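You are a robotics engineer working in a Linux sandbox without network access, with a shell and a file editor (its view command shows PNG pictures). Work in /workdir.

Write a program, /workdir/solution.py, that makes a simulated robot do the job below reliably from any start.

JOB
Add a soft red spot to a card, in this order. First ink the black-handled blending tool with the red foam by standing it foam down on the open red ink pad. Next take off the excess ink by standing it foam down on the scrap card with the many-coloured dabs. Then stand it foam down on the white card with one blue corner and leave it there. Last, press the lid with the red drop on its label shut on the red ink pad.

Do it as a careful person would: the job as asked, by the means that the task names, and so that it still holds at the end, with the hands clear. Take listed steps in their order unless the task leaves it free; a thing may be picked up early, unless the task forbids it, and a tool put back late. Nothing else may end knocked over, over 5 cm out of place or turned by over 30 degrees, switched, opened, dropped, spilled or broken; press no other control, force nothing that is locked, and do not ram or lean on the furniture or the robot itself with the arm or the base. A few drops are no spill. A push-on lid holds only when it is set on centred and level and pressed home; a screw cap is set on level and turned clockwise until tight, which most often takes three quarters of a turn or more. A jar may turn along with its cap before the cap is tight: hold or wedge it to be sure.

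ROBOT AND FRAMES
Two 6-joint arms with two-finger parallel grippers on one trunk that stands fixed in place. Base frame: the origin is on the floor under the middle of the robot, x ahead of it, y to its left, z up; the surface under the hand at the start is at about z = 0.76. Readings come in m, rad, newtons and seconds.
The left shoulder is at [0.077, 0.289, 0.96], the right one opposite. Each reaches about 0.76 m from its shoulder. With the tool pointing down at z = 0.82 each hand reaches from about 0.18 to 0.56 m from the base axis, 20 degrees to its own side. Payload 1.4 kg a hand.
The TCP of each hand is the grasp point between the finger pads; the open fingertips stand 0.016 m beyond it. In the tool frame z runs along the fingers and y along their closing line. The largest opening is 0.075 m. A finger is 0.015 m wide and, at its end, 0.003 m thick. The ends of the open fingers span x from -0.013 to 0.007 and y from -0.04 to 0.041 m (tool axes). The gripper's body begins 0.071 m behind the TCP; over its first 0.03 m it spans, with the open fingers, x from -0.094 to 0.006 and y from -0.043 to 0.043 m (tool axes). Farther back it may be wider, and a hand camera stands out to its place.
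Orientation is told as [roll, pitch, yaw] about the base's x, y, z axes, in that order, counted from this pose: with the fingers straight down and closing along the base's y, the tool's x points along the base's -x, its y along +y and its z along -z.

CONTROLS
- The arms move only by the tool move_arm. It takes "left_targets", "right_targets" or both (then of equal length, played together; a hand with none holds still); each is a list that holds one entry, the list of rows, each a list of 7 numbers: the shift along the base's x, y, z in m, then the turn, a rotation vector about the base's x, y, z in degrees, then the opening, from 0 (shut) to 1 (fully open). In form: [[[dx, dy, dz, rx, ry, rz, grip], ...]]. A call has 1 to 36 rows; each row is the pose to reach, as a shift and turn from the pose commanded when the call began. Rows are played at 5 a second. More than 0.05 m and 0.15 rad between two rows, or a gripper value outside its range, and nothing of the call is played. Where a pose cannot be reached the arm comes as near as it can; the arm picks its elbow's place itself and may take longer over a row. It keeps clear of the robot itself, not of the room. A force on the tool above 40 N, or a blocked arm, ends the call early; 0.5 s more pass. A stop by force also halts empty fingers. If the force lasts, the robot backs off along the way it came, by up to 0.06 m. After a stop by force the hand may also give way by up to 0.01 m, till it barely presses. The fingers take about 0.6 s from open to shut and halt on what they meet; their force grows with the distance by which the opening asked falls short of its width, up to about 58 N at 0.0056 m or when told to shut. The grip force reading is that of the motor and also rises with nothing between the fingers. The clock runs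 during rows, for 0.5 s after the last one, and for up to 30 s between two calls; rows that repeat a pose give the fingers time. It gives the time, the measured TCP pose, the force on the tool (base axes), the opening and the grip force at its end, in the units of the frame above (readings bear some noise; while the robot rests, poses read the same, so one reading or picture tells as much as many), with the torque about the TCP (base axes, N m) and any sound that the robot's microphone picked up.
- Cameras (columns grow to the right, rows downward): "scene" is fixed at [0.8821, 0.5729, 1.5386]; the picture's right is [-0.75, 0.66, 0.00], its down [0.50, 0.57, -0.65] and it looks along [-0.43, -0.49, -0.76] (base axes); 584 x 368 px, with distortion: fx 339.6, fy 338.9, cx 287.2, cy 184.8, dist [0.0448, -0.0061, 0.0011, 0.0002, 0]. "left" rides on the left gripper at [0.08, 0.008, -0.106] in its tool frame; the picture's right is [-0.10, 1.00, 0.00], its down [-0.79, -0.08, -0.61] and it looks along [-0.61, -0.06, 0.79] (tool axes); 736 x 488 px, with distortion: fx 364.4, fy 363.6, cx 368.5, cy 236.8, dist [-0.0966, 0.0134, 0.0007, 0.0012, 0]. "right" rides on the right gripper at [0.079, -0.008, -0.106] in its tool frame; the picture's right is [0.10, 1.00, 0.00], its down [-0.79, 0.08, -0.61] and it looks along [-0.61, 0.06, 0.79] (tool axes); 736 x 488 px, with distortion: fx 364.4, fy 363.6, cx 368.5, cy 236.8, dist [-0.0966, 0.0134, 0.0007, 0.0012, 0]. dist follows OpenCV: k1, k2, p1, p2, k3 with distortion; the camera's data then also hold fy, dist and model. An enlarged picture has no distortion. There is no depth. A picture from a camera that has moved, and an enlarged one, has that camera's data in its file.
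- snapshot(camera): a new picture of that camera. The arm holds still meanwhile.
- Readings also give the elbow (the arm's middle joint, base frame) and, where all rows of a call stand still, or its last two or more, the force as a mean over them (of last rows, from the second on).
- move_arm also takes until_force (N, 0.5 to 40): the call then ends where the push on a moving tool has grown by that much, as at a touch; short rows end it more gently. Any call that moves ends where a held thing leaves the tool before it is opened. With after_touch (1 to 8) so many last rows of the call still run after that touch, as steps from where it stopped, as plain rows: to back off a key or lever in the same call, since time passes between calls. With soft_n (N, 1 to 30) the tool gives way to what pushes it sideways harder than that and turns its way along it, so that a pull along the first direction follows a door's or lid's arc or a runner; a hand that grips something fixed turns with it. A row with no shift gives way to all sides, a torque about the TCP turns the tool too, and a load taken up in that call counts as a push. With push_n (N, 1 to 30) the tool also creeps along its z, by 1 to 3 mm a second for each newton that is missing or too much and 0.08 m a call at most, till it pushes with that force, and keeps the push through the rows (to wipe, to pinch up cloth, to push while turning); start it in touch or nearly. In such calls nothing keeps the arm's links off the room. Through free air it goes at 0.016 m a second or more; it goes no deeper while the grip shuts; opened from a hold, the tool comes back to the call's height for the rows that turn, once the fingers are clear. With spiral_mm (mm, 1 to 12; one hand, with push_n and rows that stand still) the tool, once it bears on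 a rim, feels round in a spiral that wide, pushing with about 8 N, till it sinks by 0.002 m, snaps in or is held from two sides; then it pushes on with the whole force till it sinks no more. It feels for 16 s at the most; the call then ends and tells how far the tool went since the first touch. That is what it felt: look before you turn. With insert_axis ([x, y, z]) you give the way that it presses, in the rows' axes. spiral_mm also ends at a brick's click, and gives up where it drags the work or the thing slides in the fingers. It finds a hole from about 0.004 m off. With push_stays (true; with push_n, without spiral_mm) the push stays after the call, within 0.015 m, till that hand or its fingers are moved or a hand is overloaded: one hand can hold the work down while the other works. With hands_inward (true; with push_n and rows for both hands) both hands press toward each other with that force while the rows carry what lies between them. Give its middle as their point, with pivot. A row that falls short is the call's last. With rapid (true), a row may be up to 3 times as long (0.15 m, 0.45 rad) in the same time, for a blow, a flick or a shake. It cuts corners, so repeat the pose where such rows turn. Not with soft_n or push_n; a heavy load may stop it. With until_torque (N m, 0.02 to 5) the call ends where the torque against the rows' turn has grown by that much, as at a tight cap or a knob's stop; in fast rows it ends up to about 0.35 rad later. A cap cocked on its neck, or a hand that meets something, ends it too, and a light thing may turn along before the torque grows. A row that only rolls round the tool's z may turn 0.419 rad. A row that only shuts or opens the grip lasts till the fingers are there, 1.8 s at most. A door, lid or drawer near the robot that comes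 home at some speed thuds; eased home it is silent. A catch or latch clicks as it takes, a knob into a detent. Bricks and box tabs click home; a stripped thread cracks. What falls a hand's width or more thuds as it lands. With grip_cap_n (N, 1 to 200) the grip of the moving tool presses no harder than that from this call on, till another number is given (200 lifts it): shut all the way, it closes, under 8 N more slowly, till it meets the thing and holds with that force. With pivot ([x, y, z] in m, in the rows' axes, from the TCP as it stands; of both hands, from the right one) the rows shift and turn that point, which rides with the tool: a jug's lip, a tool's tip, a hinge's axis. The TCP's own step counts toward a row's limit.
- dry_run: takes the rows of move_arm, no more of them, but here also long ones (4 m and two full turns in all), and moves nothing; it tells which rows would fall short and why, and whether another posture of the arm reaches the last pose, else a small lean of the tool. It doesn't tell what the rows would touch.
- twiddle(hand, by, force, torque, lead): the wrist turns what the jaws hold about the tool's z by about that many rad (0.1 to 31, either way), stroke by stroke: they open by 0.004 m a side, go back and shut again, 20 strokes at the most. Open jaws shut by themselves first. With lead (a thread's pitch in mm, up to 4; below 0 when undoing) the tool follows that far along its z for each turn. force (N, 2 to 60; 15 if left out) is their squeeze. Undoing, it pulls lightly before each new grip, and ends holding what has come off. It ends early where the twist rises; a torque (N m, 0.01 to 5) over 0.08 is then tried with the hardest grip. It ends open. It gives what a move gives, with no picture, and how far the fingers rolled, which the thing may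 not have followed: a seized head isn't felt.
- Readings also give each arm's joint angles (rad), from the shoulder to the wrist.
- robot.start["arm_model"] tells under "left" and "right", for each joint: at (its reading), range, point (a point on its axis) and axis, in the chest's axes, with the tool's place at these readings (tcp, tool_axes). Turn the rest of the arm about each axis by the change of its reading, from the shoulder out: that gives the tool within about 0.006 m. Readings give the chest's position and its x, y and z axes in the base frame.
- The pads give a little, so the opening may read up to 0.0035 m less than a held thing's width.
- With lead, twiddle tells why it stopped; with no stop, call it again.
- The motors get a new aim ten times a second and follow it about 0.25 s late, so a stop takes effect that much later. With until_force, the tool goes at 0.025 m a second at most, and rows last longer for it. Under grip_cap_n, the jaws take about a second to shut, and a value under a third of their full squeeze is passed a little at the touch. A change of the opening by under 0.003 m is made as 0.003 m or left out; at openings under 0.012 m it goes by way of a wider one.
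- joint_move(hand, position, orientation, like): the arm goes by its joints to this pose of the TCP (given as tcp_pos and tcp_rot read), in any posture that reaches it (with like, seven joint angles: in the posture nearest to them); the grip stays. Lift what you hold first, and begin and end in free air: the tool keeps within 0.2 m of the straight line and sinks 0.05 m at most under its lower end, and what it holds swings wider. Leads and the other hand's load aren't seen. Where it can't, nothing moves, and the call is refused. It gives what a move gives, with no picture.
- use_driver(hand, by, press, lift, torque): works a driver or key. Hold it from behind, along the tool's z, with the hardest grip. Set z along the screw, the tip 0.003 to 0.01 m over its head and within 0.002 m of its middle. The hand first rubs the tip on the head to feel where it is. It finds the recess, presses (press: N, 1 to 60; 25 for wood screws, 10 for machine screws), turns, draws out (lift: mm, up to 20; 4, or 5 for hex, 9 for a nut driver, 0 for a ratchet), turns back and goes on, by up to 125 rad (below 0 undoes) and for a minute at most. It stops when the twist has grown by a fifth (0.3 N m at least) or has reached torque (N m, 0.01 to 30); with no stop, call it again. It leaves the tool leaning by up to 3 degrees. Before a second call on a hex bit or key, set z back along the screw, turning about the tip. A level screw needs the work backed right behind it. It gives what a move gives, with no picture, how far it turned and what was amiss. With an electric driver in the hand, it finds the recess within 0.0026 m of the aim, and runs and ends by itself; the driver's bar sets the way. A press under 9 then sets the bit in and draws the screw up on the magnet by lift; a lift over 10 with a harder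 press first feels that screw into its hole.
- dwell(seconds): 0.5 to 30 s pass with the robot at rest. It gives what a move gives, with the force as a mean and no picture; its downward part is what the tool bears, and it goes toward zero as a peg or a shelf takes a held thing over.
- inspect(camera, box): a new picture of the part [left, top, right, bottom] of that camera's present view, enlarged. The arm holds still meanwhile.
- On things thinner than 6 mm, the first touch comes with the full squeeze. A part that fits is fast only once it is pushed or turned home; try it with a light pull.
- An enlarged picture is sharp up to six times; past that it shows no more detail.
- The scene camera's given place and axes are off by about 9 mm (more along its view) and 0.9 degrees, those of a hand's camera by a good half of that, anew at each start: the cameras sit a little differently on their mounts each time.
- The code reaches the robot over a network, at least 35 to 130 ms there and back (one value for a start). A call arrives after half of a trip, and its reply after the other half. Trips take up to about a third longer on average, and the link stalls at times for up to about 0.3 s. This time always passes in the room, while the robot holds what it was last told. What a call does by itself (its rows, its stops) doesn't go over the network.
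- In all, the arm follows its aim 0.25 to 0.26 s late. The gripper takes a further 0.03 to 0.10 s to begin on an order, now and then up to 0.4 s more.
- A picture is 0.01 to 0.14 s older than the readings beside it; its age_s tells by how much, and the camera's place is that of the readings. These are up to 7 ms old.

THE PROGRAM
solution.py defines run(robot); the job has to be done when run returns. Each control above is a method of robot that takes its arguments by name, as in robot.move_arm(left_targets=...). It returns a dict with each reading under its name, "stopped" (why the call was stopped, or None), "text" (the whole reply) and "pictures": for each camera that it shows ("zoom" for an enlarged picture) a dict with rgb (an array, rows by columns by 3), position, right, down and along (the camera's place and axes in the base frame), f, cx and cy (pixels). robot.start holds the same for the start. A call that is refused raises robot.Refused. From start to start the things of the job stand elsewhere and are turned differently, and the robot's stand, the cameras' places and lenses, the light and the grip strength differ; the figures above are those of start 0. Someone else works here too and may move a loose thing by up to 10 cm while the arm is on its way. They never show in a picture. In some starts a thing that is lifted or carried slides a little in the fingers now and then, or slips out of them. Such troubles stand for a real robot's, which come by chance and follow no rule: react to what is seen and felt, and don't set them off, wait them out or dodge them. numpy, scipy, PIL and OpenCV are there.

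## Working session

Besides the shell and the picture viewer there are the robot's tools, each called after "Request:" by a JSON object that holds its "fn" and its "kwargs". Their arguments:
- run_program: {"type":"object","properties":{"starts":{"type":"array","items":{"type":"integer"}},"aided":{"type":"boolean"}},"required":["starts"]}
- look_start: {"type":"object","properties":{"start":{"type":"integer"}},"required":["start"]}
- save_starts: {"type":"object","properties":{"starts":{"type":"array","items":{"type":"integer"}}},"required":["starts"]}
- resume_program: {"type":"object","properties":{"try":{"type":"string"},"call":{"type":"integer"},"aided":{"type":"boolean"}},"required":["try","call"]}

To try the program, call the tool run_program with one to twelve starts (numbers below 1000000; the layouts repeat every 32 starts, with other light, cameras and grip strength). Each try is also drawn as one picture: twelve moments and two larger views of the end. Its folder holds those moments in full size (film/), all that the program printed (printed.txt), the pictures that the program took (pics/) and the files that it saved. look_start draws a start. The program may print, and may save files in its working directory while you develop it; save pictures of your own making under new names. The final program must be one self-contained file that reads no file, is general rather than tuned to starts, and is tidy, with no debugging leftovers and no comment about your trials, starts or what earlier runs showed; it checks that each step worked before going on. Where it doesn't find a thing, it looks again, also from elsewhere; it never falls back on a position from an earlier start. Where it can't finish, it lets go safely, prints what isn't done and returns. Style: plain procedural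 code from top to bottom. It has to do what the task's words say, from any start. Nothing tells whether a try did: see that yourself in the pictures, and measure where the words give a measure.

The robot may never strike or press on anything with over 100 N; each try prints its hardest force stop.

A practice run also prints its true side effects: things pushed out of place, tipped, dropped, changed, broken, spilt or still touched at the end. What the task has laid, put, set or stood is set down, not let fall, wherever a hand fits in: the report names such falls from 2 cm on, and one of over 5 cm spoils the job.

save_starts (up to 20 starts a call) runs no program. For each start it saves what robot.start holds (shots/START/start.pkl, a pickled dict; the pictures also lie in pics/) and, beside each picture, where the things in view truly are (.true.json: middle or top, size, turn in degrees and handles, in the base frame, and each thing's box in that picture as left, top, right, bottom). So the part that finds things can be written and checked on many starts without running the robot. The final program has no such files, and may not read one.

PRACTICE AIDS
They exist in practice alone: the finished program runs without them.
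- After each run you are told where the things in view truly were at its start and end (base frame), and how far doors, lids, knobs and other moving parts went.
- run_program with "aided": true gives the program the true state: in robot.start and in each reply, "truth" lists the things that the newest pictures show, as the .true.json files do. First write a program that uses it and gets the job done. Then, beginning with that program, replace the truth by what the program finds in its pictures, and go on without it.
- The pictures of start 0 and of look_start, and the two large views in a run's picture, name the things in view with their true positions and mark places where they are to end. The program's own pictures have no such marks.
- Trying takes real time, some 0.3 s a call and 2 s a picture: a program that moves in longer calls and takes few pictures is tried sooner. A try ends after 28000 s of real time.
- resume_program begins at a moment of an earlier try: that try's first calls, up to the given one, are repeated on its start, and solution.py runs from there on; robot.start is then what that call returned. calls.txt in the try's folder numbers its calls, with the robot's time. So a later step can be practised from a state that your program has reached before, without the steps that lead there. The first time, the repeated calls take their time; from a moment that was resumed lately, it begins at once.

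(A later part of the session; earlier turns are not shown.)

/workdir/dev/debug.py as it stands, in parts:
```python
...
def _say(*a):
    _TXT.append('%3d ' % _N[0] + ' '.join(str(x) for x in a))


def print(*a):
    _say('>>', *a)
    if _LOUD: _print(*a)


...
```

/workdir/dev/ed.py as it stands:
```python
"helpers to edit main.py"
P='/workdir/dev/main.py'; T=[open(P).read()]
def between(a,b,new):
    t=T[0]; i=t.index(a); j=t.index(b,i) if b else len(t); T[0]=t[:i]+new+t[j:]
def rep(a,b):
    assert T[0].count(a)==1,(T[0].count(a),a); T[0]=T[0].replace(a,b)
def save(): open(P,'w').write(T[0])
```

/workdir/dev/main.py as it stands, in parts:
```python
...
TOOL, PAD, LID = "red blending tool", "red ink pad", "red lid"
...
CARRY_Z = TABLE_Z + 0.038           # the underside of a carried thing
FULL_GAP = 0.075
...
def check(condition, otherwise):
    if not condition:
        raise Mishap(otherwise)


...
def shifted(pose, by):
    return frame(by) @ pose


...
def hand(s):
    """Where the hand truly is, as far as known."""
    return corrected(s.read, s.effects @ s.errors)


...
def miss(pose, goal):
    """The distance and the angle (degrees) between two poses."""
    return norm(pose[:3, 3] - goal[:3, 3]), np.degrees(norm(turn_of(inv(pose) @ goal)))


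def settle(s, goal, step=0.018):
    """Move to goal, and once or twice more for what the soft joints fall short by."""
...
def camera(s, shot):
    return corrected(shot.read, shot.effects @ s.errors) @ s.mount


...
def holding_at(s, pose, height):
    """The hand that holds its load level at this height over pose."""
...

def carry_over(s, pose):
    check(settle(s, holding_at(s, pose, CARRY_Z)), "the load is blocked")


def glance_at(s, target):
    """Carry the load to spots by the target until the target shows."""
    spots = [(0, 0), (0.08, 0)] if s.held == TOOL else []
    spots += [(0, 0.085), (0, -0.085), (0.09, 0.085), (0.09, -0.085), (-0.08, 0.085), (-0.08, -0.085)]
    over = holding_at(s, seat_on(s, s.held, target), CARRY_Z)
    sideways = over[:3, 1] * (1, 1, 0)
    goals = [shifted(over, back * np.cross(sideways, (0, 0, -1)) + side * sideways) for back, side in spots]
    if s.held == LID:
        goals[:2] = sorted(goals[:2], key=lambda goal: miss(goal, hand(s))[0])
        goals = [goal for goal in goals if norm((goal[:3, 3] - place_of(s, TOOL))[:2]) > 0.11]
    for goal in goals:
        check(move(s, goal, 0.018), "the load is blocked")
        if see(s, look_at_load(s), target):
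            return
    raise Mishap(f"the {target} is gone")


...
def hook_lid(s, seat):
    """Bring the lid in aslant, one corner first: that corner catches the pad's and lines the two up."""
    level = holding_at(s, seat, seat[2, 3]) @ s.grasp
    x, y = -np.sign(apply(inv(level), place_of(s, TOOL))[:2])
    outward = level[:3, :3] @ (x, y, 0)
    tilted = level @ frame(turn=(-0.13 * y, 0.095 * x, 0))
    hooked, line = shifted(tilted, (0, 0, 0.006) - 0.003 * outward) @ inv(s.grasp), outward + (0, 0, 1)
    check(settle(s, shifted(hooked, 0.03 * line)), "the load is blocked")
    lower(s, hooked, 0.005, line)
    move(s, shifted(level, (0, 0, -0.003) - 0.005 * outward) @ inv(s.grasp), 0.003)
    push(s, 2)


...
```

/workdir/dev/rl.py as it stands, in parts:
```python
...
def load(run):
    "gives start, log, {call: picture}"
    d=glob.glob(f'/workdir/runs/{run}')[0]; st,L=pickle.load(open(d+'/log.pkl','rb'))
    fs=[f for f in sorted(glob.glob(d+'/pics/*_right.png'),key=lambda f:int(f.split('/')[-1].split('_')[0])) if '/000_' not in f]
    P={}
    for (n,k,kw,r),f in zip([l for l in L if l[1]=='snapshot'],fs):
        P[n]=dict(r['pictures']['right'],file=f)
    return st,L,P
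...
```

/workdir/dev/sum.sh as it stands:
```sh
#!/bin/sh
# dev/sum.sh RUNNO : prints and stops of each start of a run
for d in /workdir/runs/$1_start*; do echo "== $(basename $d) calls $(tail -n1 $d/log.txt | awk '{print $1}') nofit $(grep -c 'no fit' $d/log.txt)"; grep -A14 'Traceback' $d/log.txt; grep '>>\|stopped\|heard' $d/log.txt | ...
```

Request:
{"fn": "run_program", "kwargs": {"starts": [0,33,35,40,45,56,58,59,60,61,62,63]}}

```text
start 0: the program ran to its end; ended at 186 s after 152 calls; force stops 0; side effects: none; picture: runs/018_start0/film.png
truly, at the start (base frame, m): blending tool for red ink middle [0.443, -0.254, 0.802], turned -87.0 degrees; red ink pad middle [0.318, -0.173, 0.768], turned -20.0 degrees; scrap card with trial dabs middle [0.5, -0.41, 0.761], its own corners [[0.423, -0.366, 0.76], [0.438, -0.473, 0.76], [0.577, -0.454, 0.76], [0.562, -0.347, 0.76]], 100% lying open; white card with a blue corner middle [0.589, -0.174, 0.761], its own corners [[0.519, -0.119, 0.76], [0.519, -0.227, 0.76], [0.659, -0.228, 0.76], [0.659, -0.12, 0.76]], 100% lying open; red foam pad middle [0.443, -0.254, 0.763], turned -87.0 degrees; red ink pad lid middle [0.42, -0.01, 0.767], turned -90.0 degrees; blending tool for blue ink middle [0.603, -0.256, 0.773], turned -84.0 degrees; blue foam pad middle [0.641, -0.251, 0.779], turned -84.0 degrees; blue ink pad middle [0.595, -0.042, 0.768], turned -59.0 degrees; cream card middle [0.57, 0.315, 0.761], its own corners [[0.502, 0.371, 0.76], [0.498, 0.263, 0.76], [0.638, 0.258, 0.76], [0.642, 0.366, 0.76]], 100% lying open; blue ink pad lid middle [0.684, 0.001, 0.767], turned -64.0 degrees
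truly, at the end (base frame, m): blending tool for red ink middle [0.593, -0.171, 0.803], turned -81.0 degrees; red ink pad middle [0.326, -0.17, 0.768], turned -21.0 degrees; scrap card with trial dabs middle [0.501, -0.41, 0.761], its own corners [[0.424, -0.366, 0.76], [0.439, -0.473, 0.76], [0.577, -0.454, 0.76], [0.563, -0.347, 0.76]], 100% lying open; white card with a blue corner middle [0.59, -0.173, 0.76], its own corners [[0.52, -0.119, 0.76], [0.52, -0.227, 0.76], [0.659, -0.228, 0.76], [0.66, -0.12, 0.76]], 100% lying open; red ink pad lid middle [0.326, -0.17, 0.772], turned 160.0 degrees; blending tool for blue ink middle [0.603, -0.256, 0.773], turned -84.0 degrees; red foam pad middle [0.593, -0.171, 0.764], turned -81.0 degrees; blue foam pad middle [0.641, -0.251, 0.779], turned -84.0 degrees; cream card middle [0.57, 0.315, 0.761], its own corners [[0.502, 0.371, 0.76], [0.498, 0.263, 0.76], [0.638, 0.258, 0.76], [0.642, 0.366, 0.76]], 100% lying open; blue ink pad middle [0.595, -0.042, 0.768], turned -59.0 degrees; stamping platform lid middle [0.578, 0.53, 0.773], turned to -0.5 degrees (shut 0.0, open 171.0); stamping platform middle [0.581, 0.53, 0.769], turned -90.0 degrees; blue ink pad lid middle [0.684, 0.001, 0.767], turned -64.0 degrees
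truly, parts that move: stamping platform lid turns from 0 (shut) to 171 (open) degrees: -0.5 at the start, -0.5 to -0.5 on the way, -0.5 at the end; rubber roller turns from 0 (shut) to 360 (open) degrees: 1.8 at the start, 1.8 to 1.8 on the way, 1.8 at the end; heat tool switch turns from -12 (shut) to 12 (open) degrees: -12 at the start, -12 to -12 on the way, -12 at the end

start 33: the program ran to its end; ended at 193 s after 159 calls; force stops 0; side effects: none; picture: runs/018_start33/film.png
truly, at the start (base frame, m): blending tool for red ink middle [0.362, -0.324, 0.802], turned 88.0 degrees; red ink pad middle [0.33, -0.138, 0.768], turned 171.0 degrees; scrap card with trial dabs middle [0.45, -0.41, 0.761], its own corners [[0.373, -0.366, 0.76], [0.388, -0.473, 0.76], [0.527, -0.454, 0.76], [0.512, -0.347, 0.76]], 100% lying open; white card with a blue corner middle [0.539, -0.174, 0.761], its own corners [[0.469, -0.119, 0.76], [0.469, -0.227, 0.76], [0.609, -0.228, 0.76], [0.609, -0.12, 0.76]], 100% lying open; red foam pad middle [0.362, -0.324, 0.763], turned 88.0 degrees; red ink pad lid middle [0.37, -0.01, 0.767], turned -90.0 degrees; blending tool for blue ink middle [0.553, -0.256, 0.773], turned -84.0 degrees; blue foam pad middle [0.591, -0.251, 0.779], turned -84.0 degrees; blue ink pad middle [0.545, -0.042, 0.768], turned -59.0 degrees; blue ink pad lid middle [0.634, 0.001, 0.767], turned -64.0 degrees; cream card middle [0.52, 0.315, 0.761], its own corners [[0.452, 0.371, 0.76], [0.448, 0.263, 0.76], [0.588, 0.258, 0.76], [0.592, 0.366, 0.76]], 100% lying open; teal ink pad lid middle [0.75, -0.19, 0.772], turned -87.0 degrees; teal ink pad middle [0.75, -0.19, 0.768], turned -87.0 degrees; black ink pad lid middle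 [0.754, -0.315, 0.772], turned -106.0 degrees; black ink pad middle [0.754, -0.315, 0.768], turned -106.0 degrees; yellow ink pad lid middle [0.754, -0.068, 0.772], turned -97.0 degrees
truly, at the end (base frame, m): blending tool for red ink middle [0.543, -0.171, 0.803], turned 108.0 degrees; red ink pad middle [0.334, -0.144, 0.768], turned 173.0 degrees; scrap card with trial dabs middle [0.448, -0.409, 0.761], its own corners [[0.372, -0.365, 0.76], [0.387, -0.472, 0.76], [0.525, -0.452, 0.76], [0.51, -0.345, 0.76]], 100% lying open; white card with a blue corner middle [0.54, -0.173, 0.76], its own corners [[0.47, -0.119, 0.76], [0.469, -0.227, 0.76], [0.609, -0.228, 0.76], [0.61, -0.12, 0.76]], 100% lying open; red ink pad lid middle [0.334, -0.144, 0.772], turned 173.0 degrees; blending tool for blue ink middle [0.553, -0.256, 0.773], turned -84.0 degrees; red foam pad middle [0.543, -0.171, 0.764], turned 108.0 degrees; blue foam pad middle [0.591, -0.251, 0.779], turned -84.0 degrees; cream card middle [0.52, 0.315, 0.761], its own corners [[0.452, 0.371, 0.76], [0.448, 0.263, 0.76], [0.588, 0.258, 0.76], [0.592, 0.366, 0.76]], 100% lying open; stamping platform lid middle [0.528, 0.53, 0.773], turned to -0.5 degrees (shut 0.0, open 171.0); stamping platform middle [0.531, 0.53, 0.769], turned -90.0 degrees; blue ink pad middle [0.545, -0.042, 0.768], turned -59.0 degrees; blue ink pad lid middle [0.634, 0.001, 0.767], turned -64.0 degrees; teal ink pad lid middle [0.75, -0.19, 0.772], turned -87.0 degrees; black ink pad lid middle [0.754, -0.315, 0.772], turned -106.0 degrees; teal ink pad middle [0.75, -0.19, 0.768], turned -87.0 degrees
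truly, parts that move: stamping platform lid turns from 0 (shut) to 171 (open) degrees: -0.5 at the start, -0.5 to -0.5 on the way, -0.5 at the end; rubber roller turns from 0 (shut) to 360 (open) degrees: 1.8 at the start, 1.8 to 1.8 on the way, 1.8 at the end

start 35: the program ran to its end; ended at 191 s after 164 calls; force stops 0; side effects: none; picture: runs/018_start35/film.png
truly, at the start (base frame, m): blending tool for red ink middle [0.4, -0.319, 0.802], turned 118.0 degrees; red ink pad middle [0.446, -0.186, 0.768], turned 162.0 degrees; scrap card with trial dabs middle [0.5, -0.46, 0.761], its own corners [[0.423, -0.416, 0.76], [0.438, -0.523, 0.76], [0.577, -0.504, 0.76], [0.562, -0.397, 0.76]], 100% lying open; white card with a blue corner middle [0.589, -0.224, 0.761], its own corners [[0.519, -0.169, 0.76], [0.519, -0.277, 0.76], [0.659, -0.278, 0.76], [0.659, -0.17, 0.76]], 100% lying open; red ink pad lid middle [0.42, -0.06, 0.767], turned -90.0 degrees; red foam pad middle [0.4, -0.319, 0.763], turned 118.0 degrees; ink roller middle [0.567, -0.67, 0.767], turned -90.0 degrees; cream card middle [0.57, 0.265, 0.761], its own corners [[0.502, 0.321, 0.76], [0.498, 0.213, 0.76], [0.638, 0.208, 0.76], [0.642, 0.316, 0.76]], 100% lying open; blue ink pad middle [0.595, -0.092, 0.768], turned -59.0 degrees; rubber roller middle [0.634, -0.67, 0.776], turned to 1.8 degrees (shut 0.0, open 360.0); blue ink pad lid middle [0.684, -0.049, 0.767], turned -64.0 degrees; craft heat tool middle [0.596, -0.785, 0.785], turned -90.0 degrees; white gift tag blank middle [0.735, 0.13, 0.761], its own corners [[0.696, 0.161, 0.76], [0.69, 0.107, 0.76], [0.774, 0.099, 0.76], [0.78, 0.152, 0.76]], 100% lying open
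truly, at the end (base frame, m): blending tool for red ink middle [0.594, -0.222, 0.803], turned 130.0 degrees; red ink pad middle [0.451, -0.186, 0.768], turned 162.0 degrees; scrap card with trial dabs middle [0.499, -0.46, 0.761], its own corners [[0.422, -0.416, 0.76], [0.438, -0.523, 0.76], [0.576, -0.503, 0.76], [0.561, -0.396, 0.76]], 100% lying open; white card with a blue corner middle [0.59, -0.223, 0.76], its own corners [[0.52, -0.169, 0.76], [0.52, -0.277, 0.76], [0.659, -0.278, 0.76], [0.66, -0.17, 0.76]], 100% lying open; red ink pad lid middle [0.451, -0.186, 0.772], turned 163.0 degrees; red foam pad middle [0.594, -0.222, 0.764], turned 130.0 degrees; blending tool for blue ink middle [0.603, -0.306, 0.773], turned -84.0 degrees; blue foam pad middle [0.641, -0.301, 0.779], turned -84.0 degrees; blue ink pad middle [0.595, -0.092, 0.768], turned -59.0 degrees; stamping platform lid middle [0.578, 0.48, 0.773], turned to -0.5 degrees (shut 0.0, open 171.0); stamping platform middle [0.581, 0.48, 0.769], turned -90.0 degrees; cream card middle [0.57, 0.265, 0.761], its own corners [[0.502, 0.321, 0.76], [0.498, 0.213, 0.76], [0.638, 0.208, 0.76], [0.642, 0.316, 0.76]], 100% lying open; blue ink pad lid middle [0.684, -0.049, 0.767], turned -64.0 degrees
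truly, parts that move: rubber roller turns from 0 (shut) to 360 (open) degrees: 1.8 at the start, 1.8 to 1.8 on the way, 1.8 at the end; stamping platform lid turns from 0 (shut) to 171 (open) degrees: -0.5 at the start, -0.5 to -0.5 on the way, -0.5 at the end; heat tool switch turns from -12 (shut) to 12 (open) degrees: -12 at the start, -12 to -12 on the way, -12 at the end

start 40: the program ran to its end; ended at 189 s after 159 calls; force stops 0; side effects: none; picture: runs/018_start40/film.png
truly, at the start (base frame, m): blending tool for red ink middle [0.425, -0.315, 0.802], turned -83.0 degrees; red ink pad middle [0.378, -0.217, 0.768], turned 61.0 degrees; scrap card with trial dabs middle [0.5, -0.46, 0.761], its own corners [[0.423, -0.416, 0.76], [0.438, -0.523, 0.76], [0.577, -0.504, 0.76], [0.562, -0.397, 0.76]], 100% lying open; white card with a blue corner middle [0.589, -0.223, 0.761], its own corners [[0.52, -0.169, 0.76], [0.519, -0.277, 0.76], [0.659, -0.278, 0.76], [0.659, -0.17, 0.76]], 100% lying open; red foam pad middle [0.425, -0.315, 0.763], turned -83.0 degrees; red ink pad lid middle [0.42, -0.06, 0.767], turned -90.0 degrees; blending tool for blue ink middle [0.603, -0.306, 0.773], turned -84.0 degrees; blue ink pad middle [0.595, -0.092, 0.768], turned -59.0 degrees; blue foam pad middle [0.642, -0.301, 0.779], turned -84.0 degrees; cream card middle [0.57, 0.265, 0.761], its own corners [[0.502, 0.321, 0.76], [0.498, 0.213, 0.76], [0.638, 0.209, 0.76], [0.642, 0.317, 0.76]], 100% lying open; blue ink pad lid middle [0.684, -0.049, 0.767], turned -64.0 degrees
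truly, at the end (base frame, m): blending tool for red ink middle [0.592, -0.223, 0.803], turned -74.0 degrees; red ink pad middle [0.389, -0.214, 0.768], turned 62.0 degrees; scrap card with trial dabs middle [0.498, -0.461, 0.761], its own corners [[0.422, -0.416, 0.76], [0.435, -0.523, 0.76], [0.573, -0.507, 0.76], [0.56, -0.399, 0.76]], 100% lying open; white card with a blue corner middle [0.589, -0.223, 0.76], its own corners [[0.52, -0.169, 0.76], [0.519, -0.277, 0.76], [0.659, -0.278, 0.76], [0.659, -0.17, 0.76]], 100% lying open; red ink pad lid middle [0.389, -0.214, 0.772], turned -119.0 degrees; red foam pad middle [0.593, -0.223, 0.764], turned -74.0 degrees; blending tool for blue ink middle [0.603, -0.306, 0.773], turned -84.0 degrees; blue foam pad middle [0.642, -0.301, 0.779], turned -84.0 degrees; blue ink pad middle [0.595, -0.092, 0.768], turned -59.0 degrees; stamping platform lid middle [0.578, 0.48, 0.773], turned to -0.5 degrees (shut 0.0, open 171.0); stamping platform middle [0.581, 0.48, 0.769], turned -90.0 degrees; cream card middle [0.57, 0.265, 0.761], its own corners [[0.502, 0.321, 0.76], [0.498, 0.213, 0.76], [0.638, 0.209, 0.76], [0.642, 0.317, 0.76]], 100% lying open; blue ink pad lid middle [0.684, -0.049, 0.767], turned -64.0 degrees
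truly, parts that move: stamping platform lid turns from 0 (shut) to 171 (open) degrees: -0.5 at the start, -0.5 to -0.5 on the way, -0.5 at the end; rubber roller turns from 0 (shut) to 360 (open) degrees: 1.8 at the start, 1.8 to 1.8 on the way, 1.8 at the end; heat tool switch turns from -12 (shut) to 12 (open) degrees: -12 at the start, -12 to -12 on the way, -12 at the end

start 45: the program ran to its end; ended at 199 s after 156 calls; force stops 0; side effects: none; picture: runs/018_start45/film.png
truly, at the start (base frame, m): blending tool for red ink middle [0.494, -0.306, 0.802], turned 47.0 degrees; red ink pad middle [0.329, -0.224, 0.768], turned 143.0 degrees; scrap card with trial dabs middle [0.5, -0.46, 0.761], its own corners [[0.423, -0.416, 0.76], [0.438, -0.523, 0.76], [0.577, -0.504, 0.76], [0.562, -0.397, 0.76]], 100% lying open; white card with a blue corner middle [0.589, -0.224, 0.761], its own corners [[0.519, -0.169, 0.76], [0.519, -0.277, 0.76], [0.659, -0.278, 0.76], [0.659, -0.17, 0.76]], 100% lying open; red ink pad lid middle [0.42, -0.06, 0.767], turned -90.0 degrees; blue ink pad middle [0.595, -0.092, 0.768], turned -59.0 degrees; cream card middle [0.57, 0.265, 0.761], its own corners [[0.502, 0.321, 0.76], [0.498, 0.213, 0.76], [0.638, 0.208, 0.76], [0.642, 0.316, 0.76]], 100% lying open; red foam pad middle [0.494, -0.306, 0.763], turned 47.0 degrees; blue ink pad lid middle [0.684, -0.049, 0.767], turned -64.0 degrees; white gift tag blank middle [0.735, 0.13, 0.761], its own corners [[0.696, 0.161, 0.76], [0.69, 0.107, 0.76], [0.774, 0.099, 0.76], [0.78, 0.152, 0.76]], 100% lying open
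truly, at the end (base frame, m): blending tool for red ink middle [0.591, -0.221, 0.803], turned 57.0 degrees; red ink pad middle [0.337, -0.223, 0.768], turned 142.0 degrees; scrap card with trial dabs middle [0.499, -0.46, 0.761], its own corners [[0.423, -0.416, 0.76], [0.438, -0.523, 0.76], [0.576, -0.503, 0.76], [0.561, -0.396, 0.76]], 100% lying open; white card with a blue corner middle [0.589, -0.224, 0.76], its own corners [[0.519, -0.169, 0.76], [0.519, -0.277, 0.76], [0.658, -0.278, 0.76], [0.659, -0.17, 0.76]], 100% lying open; red ink pad lid middle [0.337, -0.223, 0.772], turned 143.0 degrees; red foam pad middle [0.591, -0.221, 0.764], turned 57.0 degrees; blending tool for blue ink middle [0.603, -0.306, 0.773], turned -84.0 degrees; blue foam pad middle [0.641, -0.301, 0.779], turned -84.0 degrees; blue ink pad middle [0.595, -0.092, 0.768], turned -59.0 degrees; stamping platform lid middle [0.578, 0.48, 0.773], turned to -0.5 degrees (shut 0.0, open 171.0); stamping platform middle [0.581, 0.48, 0.769], turned -90.0 degrees; cream card middle [0.57, 0.265, 0.761], its own corners [[0.502, 0.321, 0.76], [0.498, 0.213, 0.76], [0.638, 0.208, 0.76], [0.642, 0.316, 0.76]], 100% lying open; blue ink pad lid middle [0.684, -0.049, 0.767], turned -64.0 degrees
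truly, parts that move: stamping platform lid turns from 0 (shut) to 171 (open) degrees: -0.5 at the start, -0.5 to -0.5 on the way, -0.5 at the end; rubber roller turns from 0 (shut) to 360 (open) degrees: 1.8 at the start, 1.8 to 1.8 on the way, 1.8 at the end; heat tool switch turns from -12 (shut) to 12 (open) degrees: -12 at the start, -12 to -12 on the way, -12 at the end

start 56: the program ran to its end; ended at 185 s after 153 calls; force stops 0; side effects: none; picture: runs/018_start56/film.png
truly, at the start (base frame, m): blending tool for red ink middle [0.398, -0.351, 0.802], turned 152.0 degrees; red ink pad middle [0.327, -0.232, 0.768], turned -66.0 degrees; scrap card with trial dabs middle [0.5, -0.51, 0.761], its own corners [[0.423, -0.466, 0.76], [0.438, -0.573, 0.76], [0.577, -0.554, 0.76], [0.562, -0.447, 0.76]], 100% lying open; white card with a blue corner middle [0.589, -0.273, 0.761], its own corners [[0.52, -0.219, 0.76], [0.519, -0.327, 0.76], [0.659, -0.328, 0.76], [0.659, -0.22, 0.76]], 100% lying open; red foam pad middle [0.398, -0.351, 0.763], turned 152.0 degrees; red ink pad lid middle [0.42, -0.11, 0.767], turned -90.0 degrees; blue ink pad middle [0.595, -0.142, 0.768], turned -59.0 degrees; blending tool for blue ink middle [0.603, -0.356, 0.773], turned -84.0 degrees; blue foam pad middle [0.642, -0.351, 0.779], turned -84.0 degrees; cream card middle [0.57, 0.215, 0.761], its own corners [[0.502, 0.271, 0.76], [0.498, 0.163, 0.76], [0.638, 0.159, 0.76], [0.642, 0.267, 0.76]], 100% lying open; blue ink pad lid middle [0.684, -0.099, 0.767], turned -64.0 degrees
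truly, at the end (base frame, m): blending tool for red ink middle [0.592, -0.273, 0.803], turned 160.0 degrees; red ink pad middle [0.339, -0.229, 0.768], turned -67.0 degrees; scrap card with trial dabs middle [0.497, -0.509, 0.761], its own corners [[0.422, -0.462, 0.76], [0.433, -0.57, 0.76], [0.572, -0.555, 0.76], [0.561, -0.448, 0.76]], 100% lying open; white card with a blue corner middle [0.59, -0.273, 0.76], its own corners [[0.52, -0.219, 0.76], [0.52, -0.327, 0.76], [0.66, -0.327, 0.76], [0.66, -0.219, 0.76]], 100% lying open; red ink pad lid middle [0.339, -0.229, 0.772], turned 114.0 degrees; red foam pad middle [0.592, -0.273, 0.764], turned 160.0 degrees; blending tool for blue ink middle [0.603, -0.356, 0.773], turned -84.0 degrees; blue ink pad middle [0.595, -0.142, 0.768], turned -59.0 degrees; blue foam pad middle [0.642, -0.351, 0.779], turned -84.0 degrees; stamping platform lid middle [0.578, 0.43, 0.773], turned to -0.5 degrees (shut 0.0, open 171.0); stamping platform middle [0.581, 0.43, 0.769], turned -90.0 degrees; blue ink pad lid middle [0.684, -0.099, 0.767], turned -64.0 degrees; cream card middle [0.57, 0.215, 0.761], its own corners [[0.502, 0.271, 0.76], [0.498, 0.163, 0.76], [0.638, 0.159, 0.76], [0.642, 0.267, 0.76]], 100% lying open
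truly, parts that move: stamping platform lid turns from 0 (shut) to 171 (open) degrees: -0.5 at the start, -0.5 to -0.5 on the way, -0.5 at the end; rubber roller turns from 0 (shut) to 360 (open) degrees: 1.8 at the start, 1.8 to 1.8 on the way, 1.8 at the end; heat tool switch turns from -12 (shut) to 12 (open) degrees: -12 at the start, -12 to -12 on the way, -12 at the end

start 58: the program ran to its end; ended at 180 s after 158 calls; force stops 0; side effects: none; picture: runs/018_start58/film.png
truly, at the start (base frame, m): blending tool for red ink middle [0.348, -0.387, 0.802], turned 128.0 degrees; red ink pad middle [0.397, -0.186, 0.768], turned 71.0 degrees; scrap card with trial dabs middle [0.5, -0.46, 0.761], its own corners [[0.423, -0.416, 0.76], [0.438, -0.523, 0.76], [0.577, -0.504, 0.76], [0.562, -0.397, 0.76]], 100% lying open; white card with a blue corner middle [0.589, -0.223, 0.761], its own corners [[0.52, -0.169, 0.76], [0.519, -0.277, 0.76], [0.659, -0.278, 0.76], [0.659, -0.17, 0.76]], 100% lying open; red ink pad lid middle [0.42, -0.06, 0.767], turned -90.0 degrees; red foam pad middle [0.348, -0.387, 0.763], turned 128.0 degrees; blue ink pad middle [0.595, -0.092, 0.768], turned -59.0 degrees; cream card middle [0.57, 0.265, 0.761], its own corners [[0.502, 0.321, 0.76], [0.498, 0.213, 0.76], [0.638, 0.209, 0.76], [0.642, 0.317, 0.76]], 100% lying open; blending tool for blue ink middle [0.603, -0.306, 0.773], turned -84.0 degrees; blue ink pad lid middle [0.684, -0.049, 0.767], turned -64.0 degrees; blue foam pad middle [0.642, -0.301, 0.779], turned -84.0 degrees; white gift tag blank middle [0.735, 0.13, 0.761], its own corners [[0.696, 0.161, 0.76], [0.69, 0.108, 0.76], [0.774, 0.099, 0.76], [0.78, 0.152, 0.76]],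 100% lying open
truly, at the end (base frame, m): blending tool for red ink middle [0.594, -0.223, 0.803], turned 153.0 degrees; red ink pad middle [0.407, -0.18, 0.768], turned 71.0 degrees; scrap card with trial dabs middle [0.5, -0.46, 0.761], its own corners [[0.424, -0.416, 0.76], [0.439, -0.523, 0.76], [0.577, -0.504, 0.76], [0.562, -0.397, 0.76]], 100% lying open; white card with a blue corner middle [0.591, -0.223, 0.76], its own corners [[0.521, -0.169, 0.76], [0.521, -0.277, 0.76], [0.66, -0.277, 0.76], [0.661, -0.169, 0.76]], 100% lying open; red ink pad lid middle [0.407, -0.18, 0.772], turned -110.0 degrees; red foam pad middle [0.594, -0.222, 0.764], turned 153.0 degrees; blending tool for blue ink middle [0.603, -0.306, 0.773], turned -84.0 degrees; blue foam pad middle [0.642, -0.301, 0.779], turned -84.0 degrees; blue ink pad middle [0.595, -0.092, 0.768], turned -59.0 degrees; stamping platform lid middle [0.578, 0.48, 0.773], turned to -0.5 degrees (shut 0.0, open 171.0); stamping platform middle [0.581, 0.48, 0.769], turned -90.0 degrees; cream card middle [0.57, 0.265, 0.761], its own corners [[0.502, 0.321, 0.76], [0.498, 0.213, 0.76], [0.638, 0.209, 0.76], [0.642, 0.317, 0.76]], 100% lying open; blue ink pad lid middle [0.684, -0.049, 0.767], turned -64.0 degrees
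truly, parts that move: stamping platform lid turns from 0 (shut) to 171 (open) degrees: -0.5 at the start, -0.5 to -0.5 on the way, -0.5 at the end; rubber roller turns from 0 (shut) to 360 (open) degrees: 1.8 at the start, 1.8 to 1.8 on the way, 1.8 at the end; heat tool switch turns from -12 (shut) to 12 (open) degrees: -12 at the start, -12 to -12 on the way, -12 at the end

start 59: the program ran to its end; ended at 180 s after 156 calls; force stops 0; side effects: none; picture: runs/018_start59/film.png
truly, at the start (base frame, m): blending tool for red ink middle [0.315, -0.359, 0.802], turned -34.0 degrees; red ink pad middle [0.336, -0.224, 0.768], turned -94.0 degrees; scrap card with trial dabs middle [0.45, -0.51, 0.761], its own corners [[0.373, -0.466, 0.76], [0.388, -0.573, 0.76], [0.527, -0.554, 0.76], [0.512, -0.447, 0.76]], 100% lying open; white card with a blue corner middle [0.539, -0.274, 0.761], its own corners [[0.469, -0.219, 0.76], [0.469, -0.327, 0.76], [0.609, -0.328, 0.76], [0.609, -0.22, 0.76]], 100% lying open; red ink pad lid middle [0.37, -0.11, 0.767], turned -90.0 degrees; red foam pad middle [0.315, -0.359, 0.763], turned -34.0 degrees; blending tool for blue ink middle [0.553, -0.356, 0.773], turned -84.0 degrees; blue ink pad middle [0.545, -0.142, 0.768], turned -59.0 degrees; blue foam pad middle [0.591, -0.351, 0.779], turned -84.0 degrees; cream card middle [0.52, 0.215, 0.761], its own corners [[0.452, 0.271, 0.76], [0.448, 0.163, 0.76], [0.588, 0.158, 0.76], [0.592, 0.266, 0.76]], 100% lying open; blue ink pad lid middle [0.634, -0.099, 0.767], turned -64.0 degrees
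truly, at the end (base frame, m): blending tool for red ink middle [0.539, -0.274, 0.803], turned -18.0 degrees; red ink pad middle [0.349, -0.229, 0.768], turned -92.0 degrees; scrap card with trial dabs middle [0.45, -0.51, 0.761], its own corners [[0.373, -0.467, 0.76], [0.389, -0.574, 0.76], [0.527, -0.553, 0.76], [0.511, -0.447, 0.76]], 100% lying open; white card with a blue corner middle [0.536, -0.274, 0.76], its own corners [[0.465, -0.222, 0.76], [0.468, -0.33, 0.76], [0.608, -0.326, 0.76], [0.605, -0.218, 0.76]], 100% lying open; red ink pad lid middle [0.349, -0.229, 0.772], turned -93.0 degrees; red foam pad middle [0.539, -0.274, 0.764], turned -18.0 degrees; blending tool for blue ink middle [0.553, -0.356, 0.773], turned -84.0 degrees; blue ink pad middle [0.545, -0.142, 0.768], turned -59.0 degrees; blue foam pad middle [0.591, -0.351, 0.779], turned -84.0 degrees; stamping platform lid middle [0.528, 0.43, 0.773], turned to -0.5 degrees (shut 0.0, open 171.0); stamping platform middle [0.531, 0.43, 0.769], turned -90.0 degrees; blue ink pad lid middle [0.634, -0.099, 0.767], turned -64.0 degrees; cream card middle [0.52, 0.215, 0.761], its own corners [[0.452, 0.271, 0.76], [0.448, 0.163, 0.76], [0.588, 0.158, 0.76], [0.592, 0.266, 0.76]], 100% lying open; teal ink pad lid middle [0.75, -0.29, 0.772], turned -87.0 degrees; teal ink pad middle [0.75, -0.29, 0.768], turned -87.0 degrees; yellow ink pad lid middle [0.754, -0.168, 0.772], turned -97.0 degrees
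truly, parts that move: stamping platform lid turns from 0 (shut) to 171 (open) degrees: -0.5 at the start, -0.5 to -0.5 on the way, -0.5 at the end; rubber roller turns from 0 (shut) to 360 (open) degrees: 1.8 at the start, 1.8 to 1.8 on the way, 1.8 at the end

start 60: the program ran to its end; ended at 196 s after 156 calls; force stops 0; side effects: none; picture: runs/018_start60/film.png
truly, at the start (base frame, m): blending tool for red ink middle [0.53, -0.367, 0.802], turned -120.0 degrees; red ink pad middle [0.352, -0.201, 0.768], turned 18.0 degrees; scrap card with trial dabs middle [0.5, -0.46, 0.761], its own corners [[0.423, -0.416, 0.76], [0.438, -0.523, 0.76], [0.577, -0.504, 0.76], [0.562, -0.397, 0.76]], 100% lying open; white card with a blue corner middle [0.589, -0.223, 0.761], its own corners [[0.52, -0.169, 0.76], [0.519, -0.277, 0.76], [0.659, -0.278, 0.76], [0.659, -0.17, 0.76]], 100% lying open; red ink pad lid middle [0.42, -0.06, 0.767], turned -90.0 degrees; blue ink pad middle [0.595, -0.092, 0.768], turned -59.0 degrees; cream card middle [0.57, 0.265, 0.761], its own corners [[0.502, 0.321, 0.76], [0.498, 0.213, 0.76], [0.638, 0.209, 0.76], [0.642, 0.317, 0.76]], 100% lying open; red foam pad middle [0.53, -0.367, 0.763], turned -120.0 degrees; blue ink pad lid middle [0.684, -0.049, 0.767], turned -64.0 degrees
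truly, at the end (base frame, m): blending tool for red ink middle [0.59, -0.222, 0.803], turned -104.0 degrees; red ink pad middle [0.365, -0.202, 0.768], turned 20.0 degrees; scrap card with trial dabs middle [0.5, -0.46, 0.761], its own corners [[0.423, -0.416, 0.76], [0.438, -0.523, 0.76], [0.576, -0.504, 0.76], [0.561, -0.397, 0.76]], 100% lying open; white card with a blue corner middle [0.589, -0.223, 0.76], its own corners [[0.52, -0.169, 0.76], [0.519, -0.277, 0.76], [0.659, -0.278, 0.76], [0.659, -0.17, 0.76]], 100% lying open; red ink pad lid middle [0.365, -0.202, 0.772], turned -161.0 degrees; red foam pad middle [0.59, -0.222, 0.764], turned -104.0 degrees; blending tool for blue ink middle [0.603, -0.306, 0.773], turned -84.0 degrees; blue foam pad middle [0.642, -0.301, 0.779], turned -84.0 degrees; blue ink pad middle [0.595, -0.092, 0.768], turned -59.0 degrees; stamping platform lid middle [0.578, 0.48, 0.773], turned to -0.5 degrees (shut 0.0, open 171.0); stamping platform middle [0.581, 0.48, 0.769], turned -90.0 degrees; cream card middle [0.57, 0.265, 0.761], its own corners [[0.502, 0.321, 0.76], [0.498, 0.213, 0.76], [0.638, 0.209, 0.76], [0.642, 0.317, 0.76]], 100% lying open; blue ink pad lid middle [0.684, -0.049, 0.767], turned -64.0 degrees
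truly, parts that move: stamping platform lid turns from 0 (shut) to 171 (open) degrees: -0.5 at the start, -0.5 to -0.5 on the way, -0.5 at the end; rubber roller turns from 0 (shut) to 360 (open) degrees: 1.8 at the start, 1.8 to 1.8 on the way, 1.8 at the end; heat tool switch turns from -12 (shut) to 12 (open) degrees: -12 at the start, -12 to -12 on the way, -12 at the end

start 61: the program ran to its end; ended at 192 s after 160 calls; force stops 0; side effects: none; picture: runs/018_start61/film.png
truly, at the start (base frame, m): blending tool for red ink middle [0.507, -0.404, 0.802], turned 64.0 degrees; red ink pad middle [0.398, -0.227, 0.768], turned 32.0 degrees; scrap card with trial dabs middle [0.5, -0.51, 0.761], its own corners [[0.423, -0.466, 0.76], [0.438, -0.573, 0.76], [0.577, -0.554, 0.76], [0.562, -0.447, 0.76]], 100% lying open; white card with a blue corner middle [0.589, -0.274, 0.761], its own corners [[0.519, -0.219, 0.76], [0.519, -0.327, 0.76], [0.659, -0.328, 0.76], [0.659, -0.22, 0.76]], 100% lying open; red ink pad lid middle [0.42, -0.11, 0.767], turned -90.0 degrees; cream card middle [0.57, 0.215, 0.761], its own corners [[0.502, 0.271, 0.76], [0.498, 0.163, 0.76], [0.638, 0.158, 0.76], [0.642, 0.266, 0.76]], 100% lying open; blue ink pad middle [0.595, -0.142, 0.768], turned -59.0 degrees; red foam pad middle [0.507, -0.404, 0.763], turned 64.0 degrees; blue ink pad lid middle [0.684, -0.099, 0.767], turned -64.0 degrees; white gift tag blank middle [0.735, 0.08, 0.761], its own corners [[0.696, 0.111, 0.76], [0.69, 0.057, 0.76], [0.774, 0.049, 0.76], [0.78, 0.102, 0.76]], 100% lying open
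truly, at the end (base frame, m): blending tool for red ink middle [0.592, -0.273, 0.803], turned 84.0 degrees; red ink pad middle [0.415, -0.227, 0.768], turned 35.0 degrees; scrap card with trial dabs middle [0.5, -0.51, 0.761], its own corners [[0.424, -0.467, 0.76], [0.439, -0.574, 0.76], [0.577, -0.554, 0.76], [0.562, -0.447, 0.76]], 100% lying open; white card with a blue corner middle [0.591, -0.274, 0.76], its own corners [[0.522, -0.218, 0.76], [0.52, -0.326, 0.76], [0.659, -0.329, 0.76], [0.662, -0.221, 0.76]], 100% lying open; red ink pad lid middle [0.415, -0.227, 0.772], turned -146.0 degrees; red foam pad middle [0.592, -0.273, 0.764], turned 84.0 degrees; blue ink pad middle [0.595, -0.142, 0.768], turned -59.0 degrees; blending tool for blue ink middle [0.603, -0.356, 0.773], turned -84.0 degrees; blue foam pad middle [0.641, -0.351, 0.779], turned -84.0 degrees; stamping platform lid middle [0.578, 0.43, 0.773], turned to -0.5 degrees (shut 0.0, open 171.0); stamping platform middle [0.581, 0.43, 0.769], turned -90.0 degrees; blue ink pad lid middle [0.684, -0.099, 0.767], turned -64.0 degrees; cream card middle [0.57, 0.215, 0.761], its own corners [[0.502, 0.271, 0.76], [0.498, 0.163, 0.76], [0.638, 0.158, 0.76], [0.642, 0.266, 0.76]], 100% lying open
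truly, parts that move: stamping platform lid turns from 0 (shut) to 171 (open) degrees: -0.5 at the start, -0.5 to -0.5 on the way, -0.5 at the end; rubber roller turns from 0 (shut) to 360 (open) degrees: 1.8 at the start, 1.8 to 1.8 on the way, 1.8 at the end; heat tool switch turns from -12 (shut) to 12 (open) degrees: -12 at the start, -12 to -12 on the way, -12 at the end

start 62: the program ran to its end; ended at 192 s after 162 calls; force stops 0; side effects: none; picture: runs/018_start62/film.png
truly, at the start (base frame, m): blending tool for red ink middle [0.452, -0.396, 0.802], turned -44.0 degrees; red ink pad middle [0.365, -0.255, 0.768], turned 178.0 degrees; scrap card with trial dabs middle [0.5, -0.46, 0.761], its own corners [[0.423, -0.416, 0.76], [0.438, -0.523, 0.76], [0.577, -0.504, 0.76], [0.562, -0.397, 0.76]], 100% lying open; white card with a blue corner middle [0.589, -0.224, 0.761], its own corners [[0.519, -0.169, 0.76], [0.519, -0.277, 0.76], [0.659, -0.278, 0.76], [0.659, -0.17, 0.76]], 100% lying open; red ink pad lid middle [0.42, -0.06, 0.767], turned -90.0 degrees; red foam pad middle [0.452, -0.396, 0.763], turned -44.0 degrees; blue ink pad middle [0.595, -0.092, 0.768], turned -59.0 degrees; cream card middle [0.57, 0.265, 0.761], its own corners [[0.502, 0.321, 0.76], [0.498, 0.213, 0.76], [0.638, 0.208, 0.76], [0.642, 0.316, 0.76]], 100% lying open
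truly, at the end (base frame, m): blending tool for red ink middle [0.591, -0.223, 0.803], turned -26.0 degrees; red ink pad middle [0.376, -0.251, 0.768], turned 176.0 degrees; scrap card with trial dabs middle [0.499, -0.46, 0.761], its own corners [[0.422, -0.416, 0.76], [0.438, -0.523, 0.76], [0.576, -0.503, 0.76], [0.561, -0.396, 0.76]], 100% lying open; white card with a blue corner middle [0.589, -0.224, 0.76], its own corners [[0.519, -0.169, 0.76], [0.519, -0.277, 0.76], [0.659, -0.278, 0.76], [0.659, -0.17, 0.76]], 100% lying open; red ink pad lid middle [0.376, -0.251, 0.772], turned 178.0 degrees; red foam pad middle [0.591, -0.223, 0.764], turned -26.0 degrees; blending tool for blue ink middle [0.603, -0.306, 0.773], turned -84.0 degrees; blue foam pad middle [0.641, -0.301, 0.779], turned -84.0 degrees; blue ink pad middle [0.595, -0.092, 0.768], turned -59.0 degrees; stamping platform lid middle [0.578, 0.48, 0.773], turned to -0.5 degrees (shut 0.0, open 171.0); stamping platform middle [0.581, 0.48, 0.769], turned -90.0 degrees; cream card middle [0.57, 0.265, 0.761], its own corners [[0.502, 0.321, 0.76], [0.498, 0.213, 0.76], [0.638, 0.208, 0.76], [0.642, 0.316, 0.76]], 100% lying open; blue ink pad lid middle [0.684, -0.049, 0.767], turned -64.0 degrees
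truly, parts that move: stamping platform lid turns from 0 (shut) to 171 (open) degrees: -0.5 at the start, -0.5 to -0.5 on the way, -0.5 at the end; rubber roller turns from 0 (shut) to 360 (open) degrees: 1.8 at the start, 1.8 to 1.8 on the way, 1.8 at the end; heat tool switch turns from -12 (shut) to 12 (open) degrees: -12 at the start, -12 to -12 on the way, -12 at the end

start 63: the program ran to its end; ended at 201 s after 160 calls; force stops 0; side effects: none; picture: runs/018_start63/film.png
truly, at the start (base frame, m): blending tool for red ink middle [0.389, -0.406, 0.802], turned -144.0 degrees; red ink pad middle [0.375, -0.217, 0.768], turned -92.0 degrees; scrap card with trial dabs middle [0.5, -0.46, 0.761], its own corners [[0.423, -0.416, 0.76], [0.438, -0.523, 0.76], [0.577, -0.504, 0.76], [0.562, -0.397, 0.76]], 100% lying open; white card with a blue corner middle [0.589, -0.224, 0.761], its own corners [[0.519, -0.169, 0.76], [0.519, -0.277, 0.76], [0.659, -0.278, 0.76], [0.659, -0.17, 0.76]], 100% lying open; red foam pad middle [0.389, -0.406, 0.763], turned -144.0 degrees; red ink pad lid middle [0.42, -0.06, 0.767], turned -90.0 degrees; ink roller middle [0.567, -0.67, 0.767], turned -90.0 degrees; blue ink pad middle [0.595, -0.092, 0.768], turned -59.0 degrees; cream card middle [0.57, 0.265, 0.761], its own corners [[0.502, 0.321, 0.76], [0.498, 0.213, 0.76], [0.638, 0.208, 0.76], [0.642, 0.316, 0.76]], 100% lying open
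truly, at the end (base frame, m): blending tool for red ink middle [0.591, -0.222, 0.803], turned -120.0 degrees; red ink pad middle [0.383, -0.222, 0.768], turned -93.0 degrees; scrap card with trial dabs middle [0.5, -0.461, 0.761], its own corners [[0.424, -0.417, 0.76], [0.438, -0.524, 0.76], [0.577, -0.505, 0.76], [0.562, -0.398, 0.76]], 100% lying open; white card with a blue corner middle [0.59, -0.223, 0.76], its own corners [[0.52, -0.169, 0.76], [0.52, -0.277, 0.76], [0.659, -0.278, 0.76], [0.66, -0.17, 0.76]], 100% lying open; red ink pad lid middle [0.383, -0.222, 0.772], turned -91.0 degrees; red foam pad middle [0.591, -0.222, 0.764], turned -120.0 degrees; blending tool for blue ink middle [0.603, -0.306, 0.773], turned -84.0 degrees; blue foam pad middle [0.641, -0.301, 0.779], turned -84.0 degrees; blue ink pad middle [0.595, -0.092, 0.768], turned -59.0 degrees; stamping platform lid middle [0.578, 0.48, 0.773], turned to -0.5 degrees (shut 0.0, open 171.0); stamping platform middle [0.581, 0.48, 0.769], turned -90.0 degrees; cream card middle [0.57, 0.265, 0.761], its own corners [[0.502, 0.321, 0.76], [0.498, 0.213, 0.76], [0.638, 0.208, 0.76], [0.642, 0.316, 0.76]], 100% lying open; blue ink pad lid middle [0.684, -0.049, 0.767], turned -64.0 degrees
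truly, parts that move: stamping platform lid turns from 0 (shut) to 171 (open) degrees: -0.5 at the start, -0.5 to -0.5 on the way, -0.5 at the end; rubber roller turns from 0 (shut) to 360 (open) degrees: 1.8 at the start, 1.8 to 1.8 on the way, 1.8 at the end; heat tool switch turns from -12 (shut) to 12 (open) degrees: -12 at the start, -12 to -12 on the way, -12 at the end
```

```bash
cd /workdir && sh dev/sum.sh 018 | sed 's/tip.*push/push/; s/Done: .*/Done/'
```

```text
== 018_start0 calls 152 nofit 2
144 press_lid/push t176 push15 heard=snap
152 >> Done
== 018_start33 calls 159 nofit 6
150 press_lid/push t182 push15 heard=snap
159 >> Done
== 018_start35 calls 164 nofit 4
155 press_lid/push t180 push24 heard=snap
164 >> Done
== 018_start40 calls 159 nofit 3
150 press_lid/push t177 push24 heard=snap
159 >> Done
== 018_start45 calls 156 nofit 3
148 press_lid/push t188 push15 heard=snap
156 >> Done
== 018_start56 calls 153 nofit 15
144 press_lid/push t172 push15 heard=snap
153 >> Done
== 018_start58 calls 158 nofit 5
149 press_lid/push t168 push15 heard=snap
158 >> Done
== 018_start59 calls 156 nofit 4
148 press_lid/push t168 push24 heard=snap
156 >> Done
== 018_start60 calls 156 nofit 6
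147 press_lid/push t184 push24 heard=snap
156 >> Done
== 018_start61 calls 160 nofit 5
151 press_lid/push t181 push24 heard=snap
160 >> Done
== 018_start62 calls 162 nofit 4
153 press_lid/push t180 push24 heard=snap
162 >> Done
== 018_start63 calls 160 nofit 5
151 press_lid/push t188 push24 heard=snap
160 >> Done
```

```bash
cd /workdir
cat > dev/tr.py <<'E'
"slides in the hand and jumps of things"
import sys; sys.path.insert(0,'/workdir/dev')
from rl import *
import os
for d in sorted(sum((glob.glob('/workdir/runs/'+a) for a in sys.argv[1:]),[])):
    st,L=pickle.load(open(d+'/log.pkl','rb')); out=[]; prev=None; last={}; worst=1
    for n,k,nm,f in L:
        if k!='fit' or f['pose'] is None: continue
        if f['held']==nm:
            g=f['mount']@f['pose']
            if prev is not None and prev[0]==nm and n-prev[2]<20:
                dd=(g[:3,3]-prev[1][:3,3])*1000; a=np.degrees(np.arccos(np.clip(g[:3,2]@prev[1][:3,2],-1,1)))
                if norm(dd)>2.5 or a>4: out.append('%d %s slide %s %.0fdeg'%(n,nm[-4:],np.round(dd),a))
            prev=(nm,g,n); last.pop(nm,None)
        else:
            if f['held'] is None: prev=None
            p=(f['camera']@f['pose'])[:3,3]
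            if nm in last and n>12 and norm((p-last[nm])[:2])>0.02: out.append('%d %s jump %s'%(n,nm[-8:],np.round((p-last[nm])*1000)))
            last[nm]=p
    print(os.path.basename(d),'; '.join(out))
E
python3 dev/tr.py '012_*' '013_*' '016_*' '017_*' '018_*'; grep 'no fit' runs/018_start56/log.txt | awk '{print $1,$4,$5,$6}' | tr '\n' ';'
```

```text
012_start2 
012_start4 
012_start5 
012_start6 
013_start10 
013_start11 
013_start12 
013_start6 
013_start7 
013_start9 
016_start12 
016_start15 
016_start25 
017_start14 
017_start17 
017_start18 
017_start19 
017_start20 
017_start21 
017_start22 60 tool slide [2. 0. 7.] 1deg; 93 tool slide [ 1. -0.  3.] 0deg
017_start23 
018_start0 
018_start33 125  lid slide [-0. -0.  3.] 1deg
018_start35 
018_start40 
018_start45 
018_start56 28 tool slide [1. 0. 4.] 0deg; 28  ink pad jump [-21.   6.   2.]
018_start58 
018_start59 
018_start60 29 tool slide [1. 0. 5.] 1deg; 89 tool slide [ 1. -0.  4.] 1deg
018_start61 
018_start62 
018_start63 
9 red blending tool;9 scrap card [;9 white card [;9 white card [;9 white card [;9 white card [;9 red lid [;9 red lid [;9 scrap card [;9 white card [;9 red ink pad;9 red blending tool;9 scrap card [;9 red ink pad;9 red blending tool;
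```

```bash
cd /workdir && PYTHONPATH=dev python3 - <<'E'
from ed import *
between('def carry_over','def glance_at','''def carry_to(s, goal):
    check(settle(s, goal), "the load is blocked")
    check(miss(hand(s), goal)[0] < 0.02, "the arm doesn't reach")


def carry_over(s, pose):
    carry_to(s, holding_at(s, pose, CARRY_Z))


''')
rep('''    check(settle(s, shifted(hooked, 0.03 * line)), "the load is blocked")''','''    carry_to(s, shifted(hooked, 0.03 * line))''')
save()
E
cat > dev/inject.py <<'E'


# ================================================================ development: made-up mishaps
_RNG, _PLAN, _CARRY = [None], {}, [None, 0]
_transfer0, _play0 = transfer, play
def transfer(s, name, target):
    if _RNG[0] is None:
        _RNG[0] = np.random.default_rng(int(abs(s.robot.start['right_tcp_pos'][0]) * 1e6) + _SEED)
    rng, key = _RNG[0], (name, target)
    _PLAN[key] = _PLAN.get(key, 0) + 1
    _CARRY[:] = [None, 0]
    if _PLAN[key] <= _DROPS.get(name, 0):
        _CARRY[:] = [rng.uniform(0.02, 0.2 if target != PAD or name == LID else 0.14), 0]
    if _PLAN[key] == 1 and _MOVES:
        for who in (name, target):
            if rng.random() < _MOVES:
                a = rng.uniform(0, 7); by = rng.uniform(0.05, 0.1) * np.array([np.cos(a), np.sin(a), 0])
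                for sight in {id(x): x for x in [s.seen[who]] + [x for x in s.sights if x.name == who]}.values():
                    cam = camera(s, sight.shot); sight.pose = inv(cam) @ shifted(cam @ sight.pose, by)
                _say('>> INJECT move', who, by * 1000)
    return _transfer0(s, name, target)


def play(s, rows, **options):
    if s.held and _CARRY[0] is not None and not options:
        way = np.cumsum(norm(np.diff(np.vstack([[0, 0, 0], np.array(rows)[:, :3]]), axis=0), axis=1)) + _CARRY[1]
        _CARRY[1] = way[-1]
        if way[-1] > _CARRY[0]:
            k = int(np.argmax(way > _CARRY[0])); _CARRY[0] = None
            rows = [list(r) for r in (rows + rows[-1:] * 3)[:k + 3]]
            rows[k][6] = rows[k + 1][6] = min(1, (s.gap + 0.008) / FULL_GAP)
            rows = rows + [rows[-1]] * 6
            _say('>> INJECT drop', s.held)
    return _play0(s, rows, **options)
E
cat > dev/mki.sh <<'E'
#!/bin/sh
# dev/mki.sh SEED TOOLDROPS LIDDROPS MOVES
cd /workdir; (cat dev/main.py dev/inject.py; echo "_SEED, _DROPS, _MOVES = $1, {TOOL: $2, LID: $3}, $4"; cat dev/debug.py) > solution.py; python3 -c "import solution"
E
sh dev/mki.sh 0 1 2 0
```

```text
(no output)
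```

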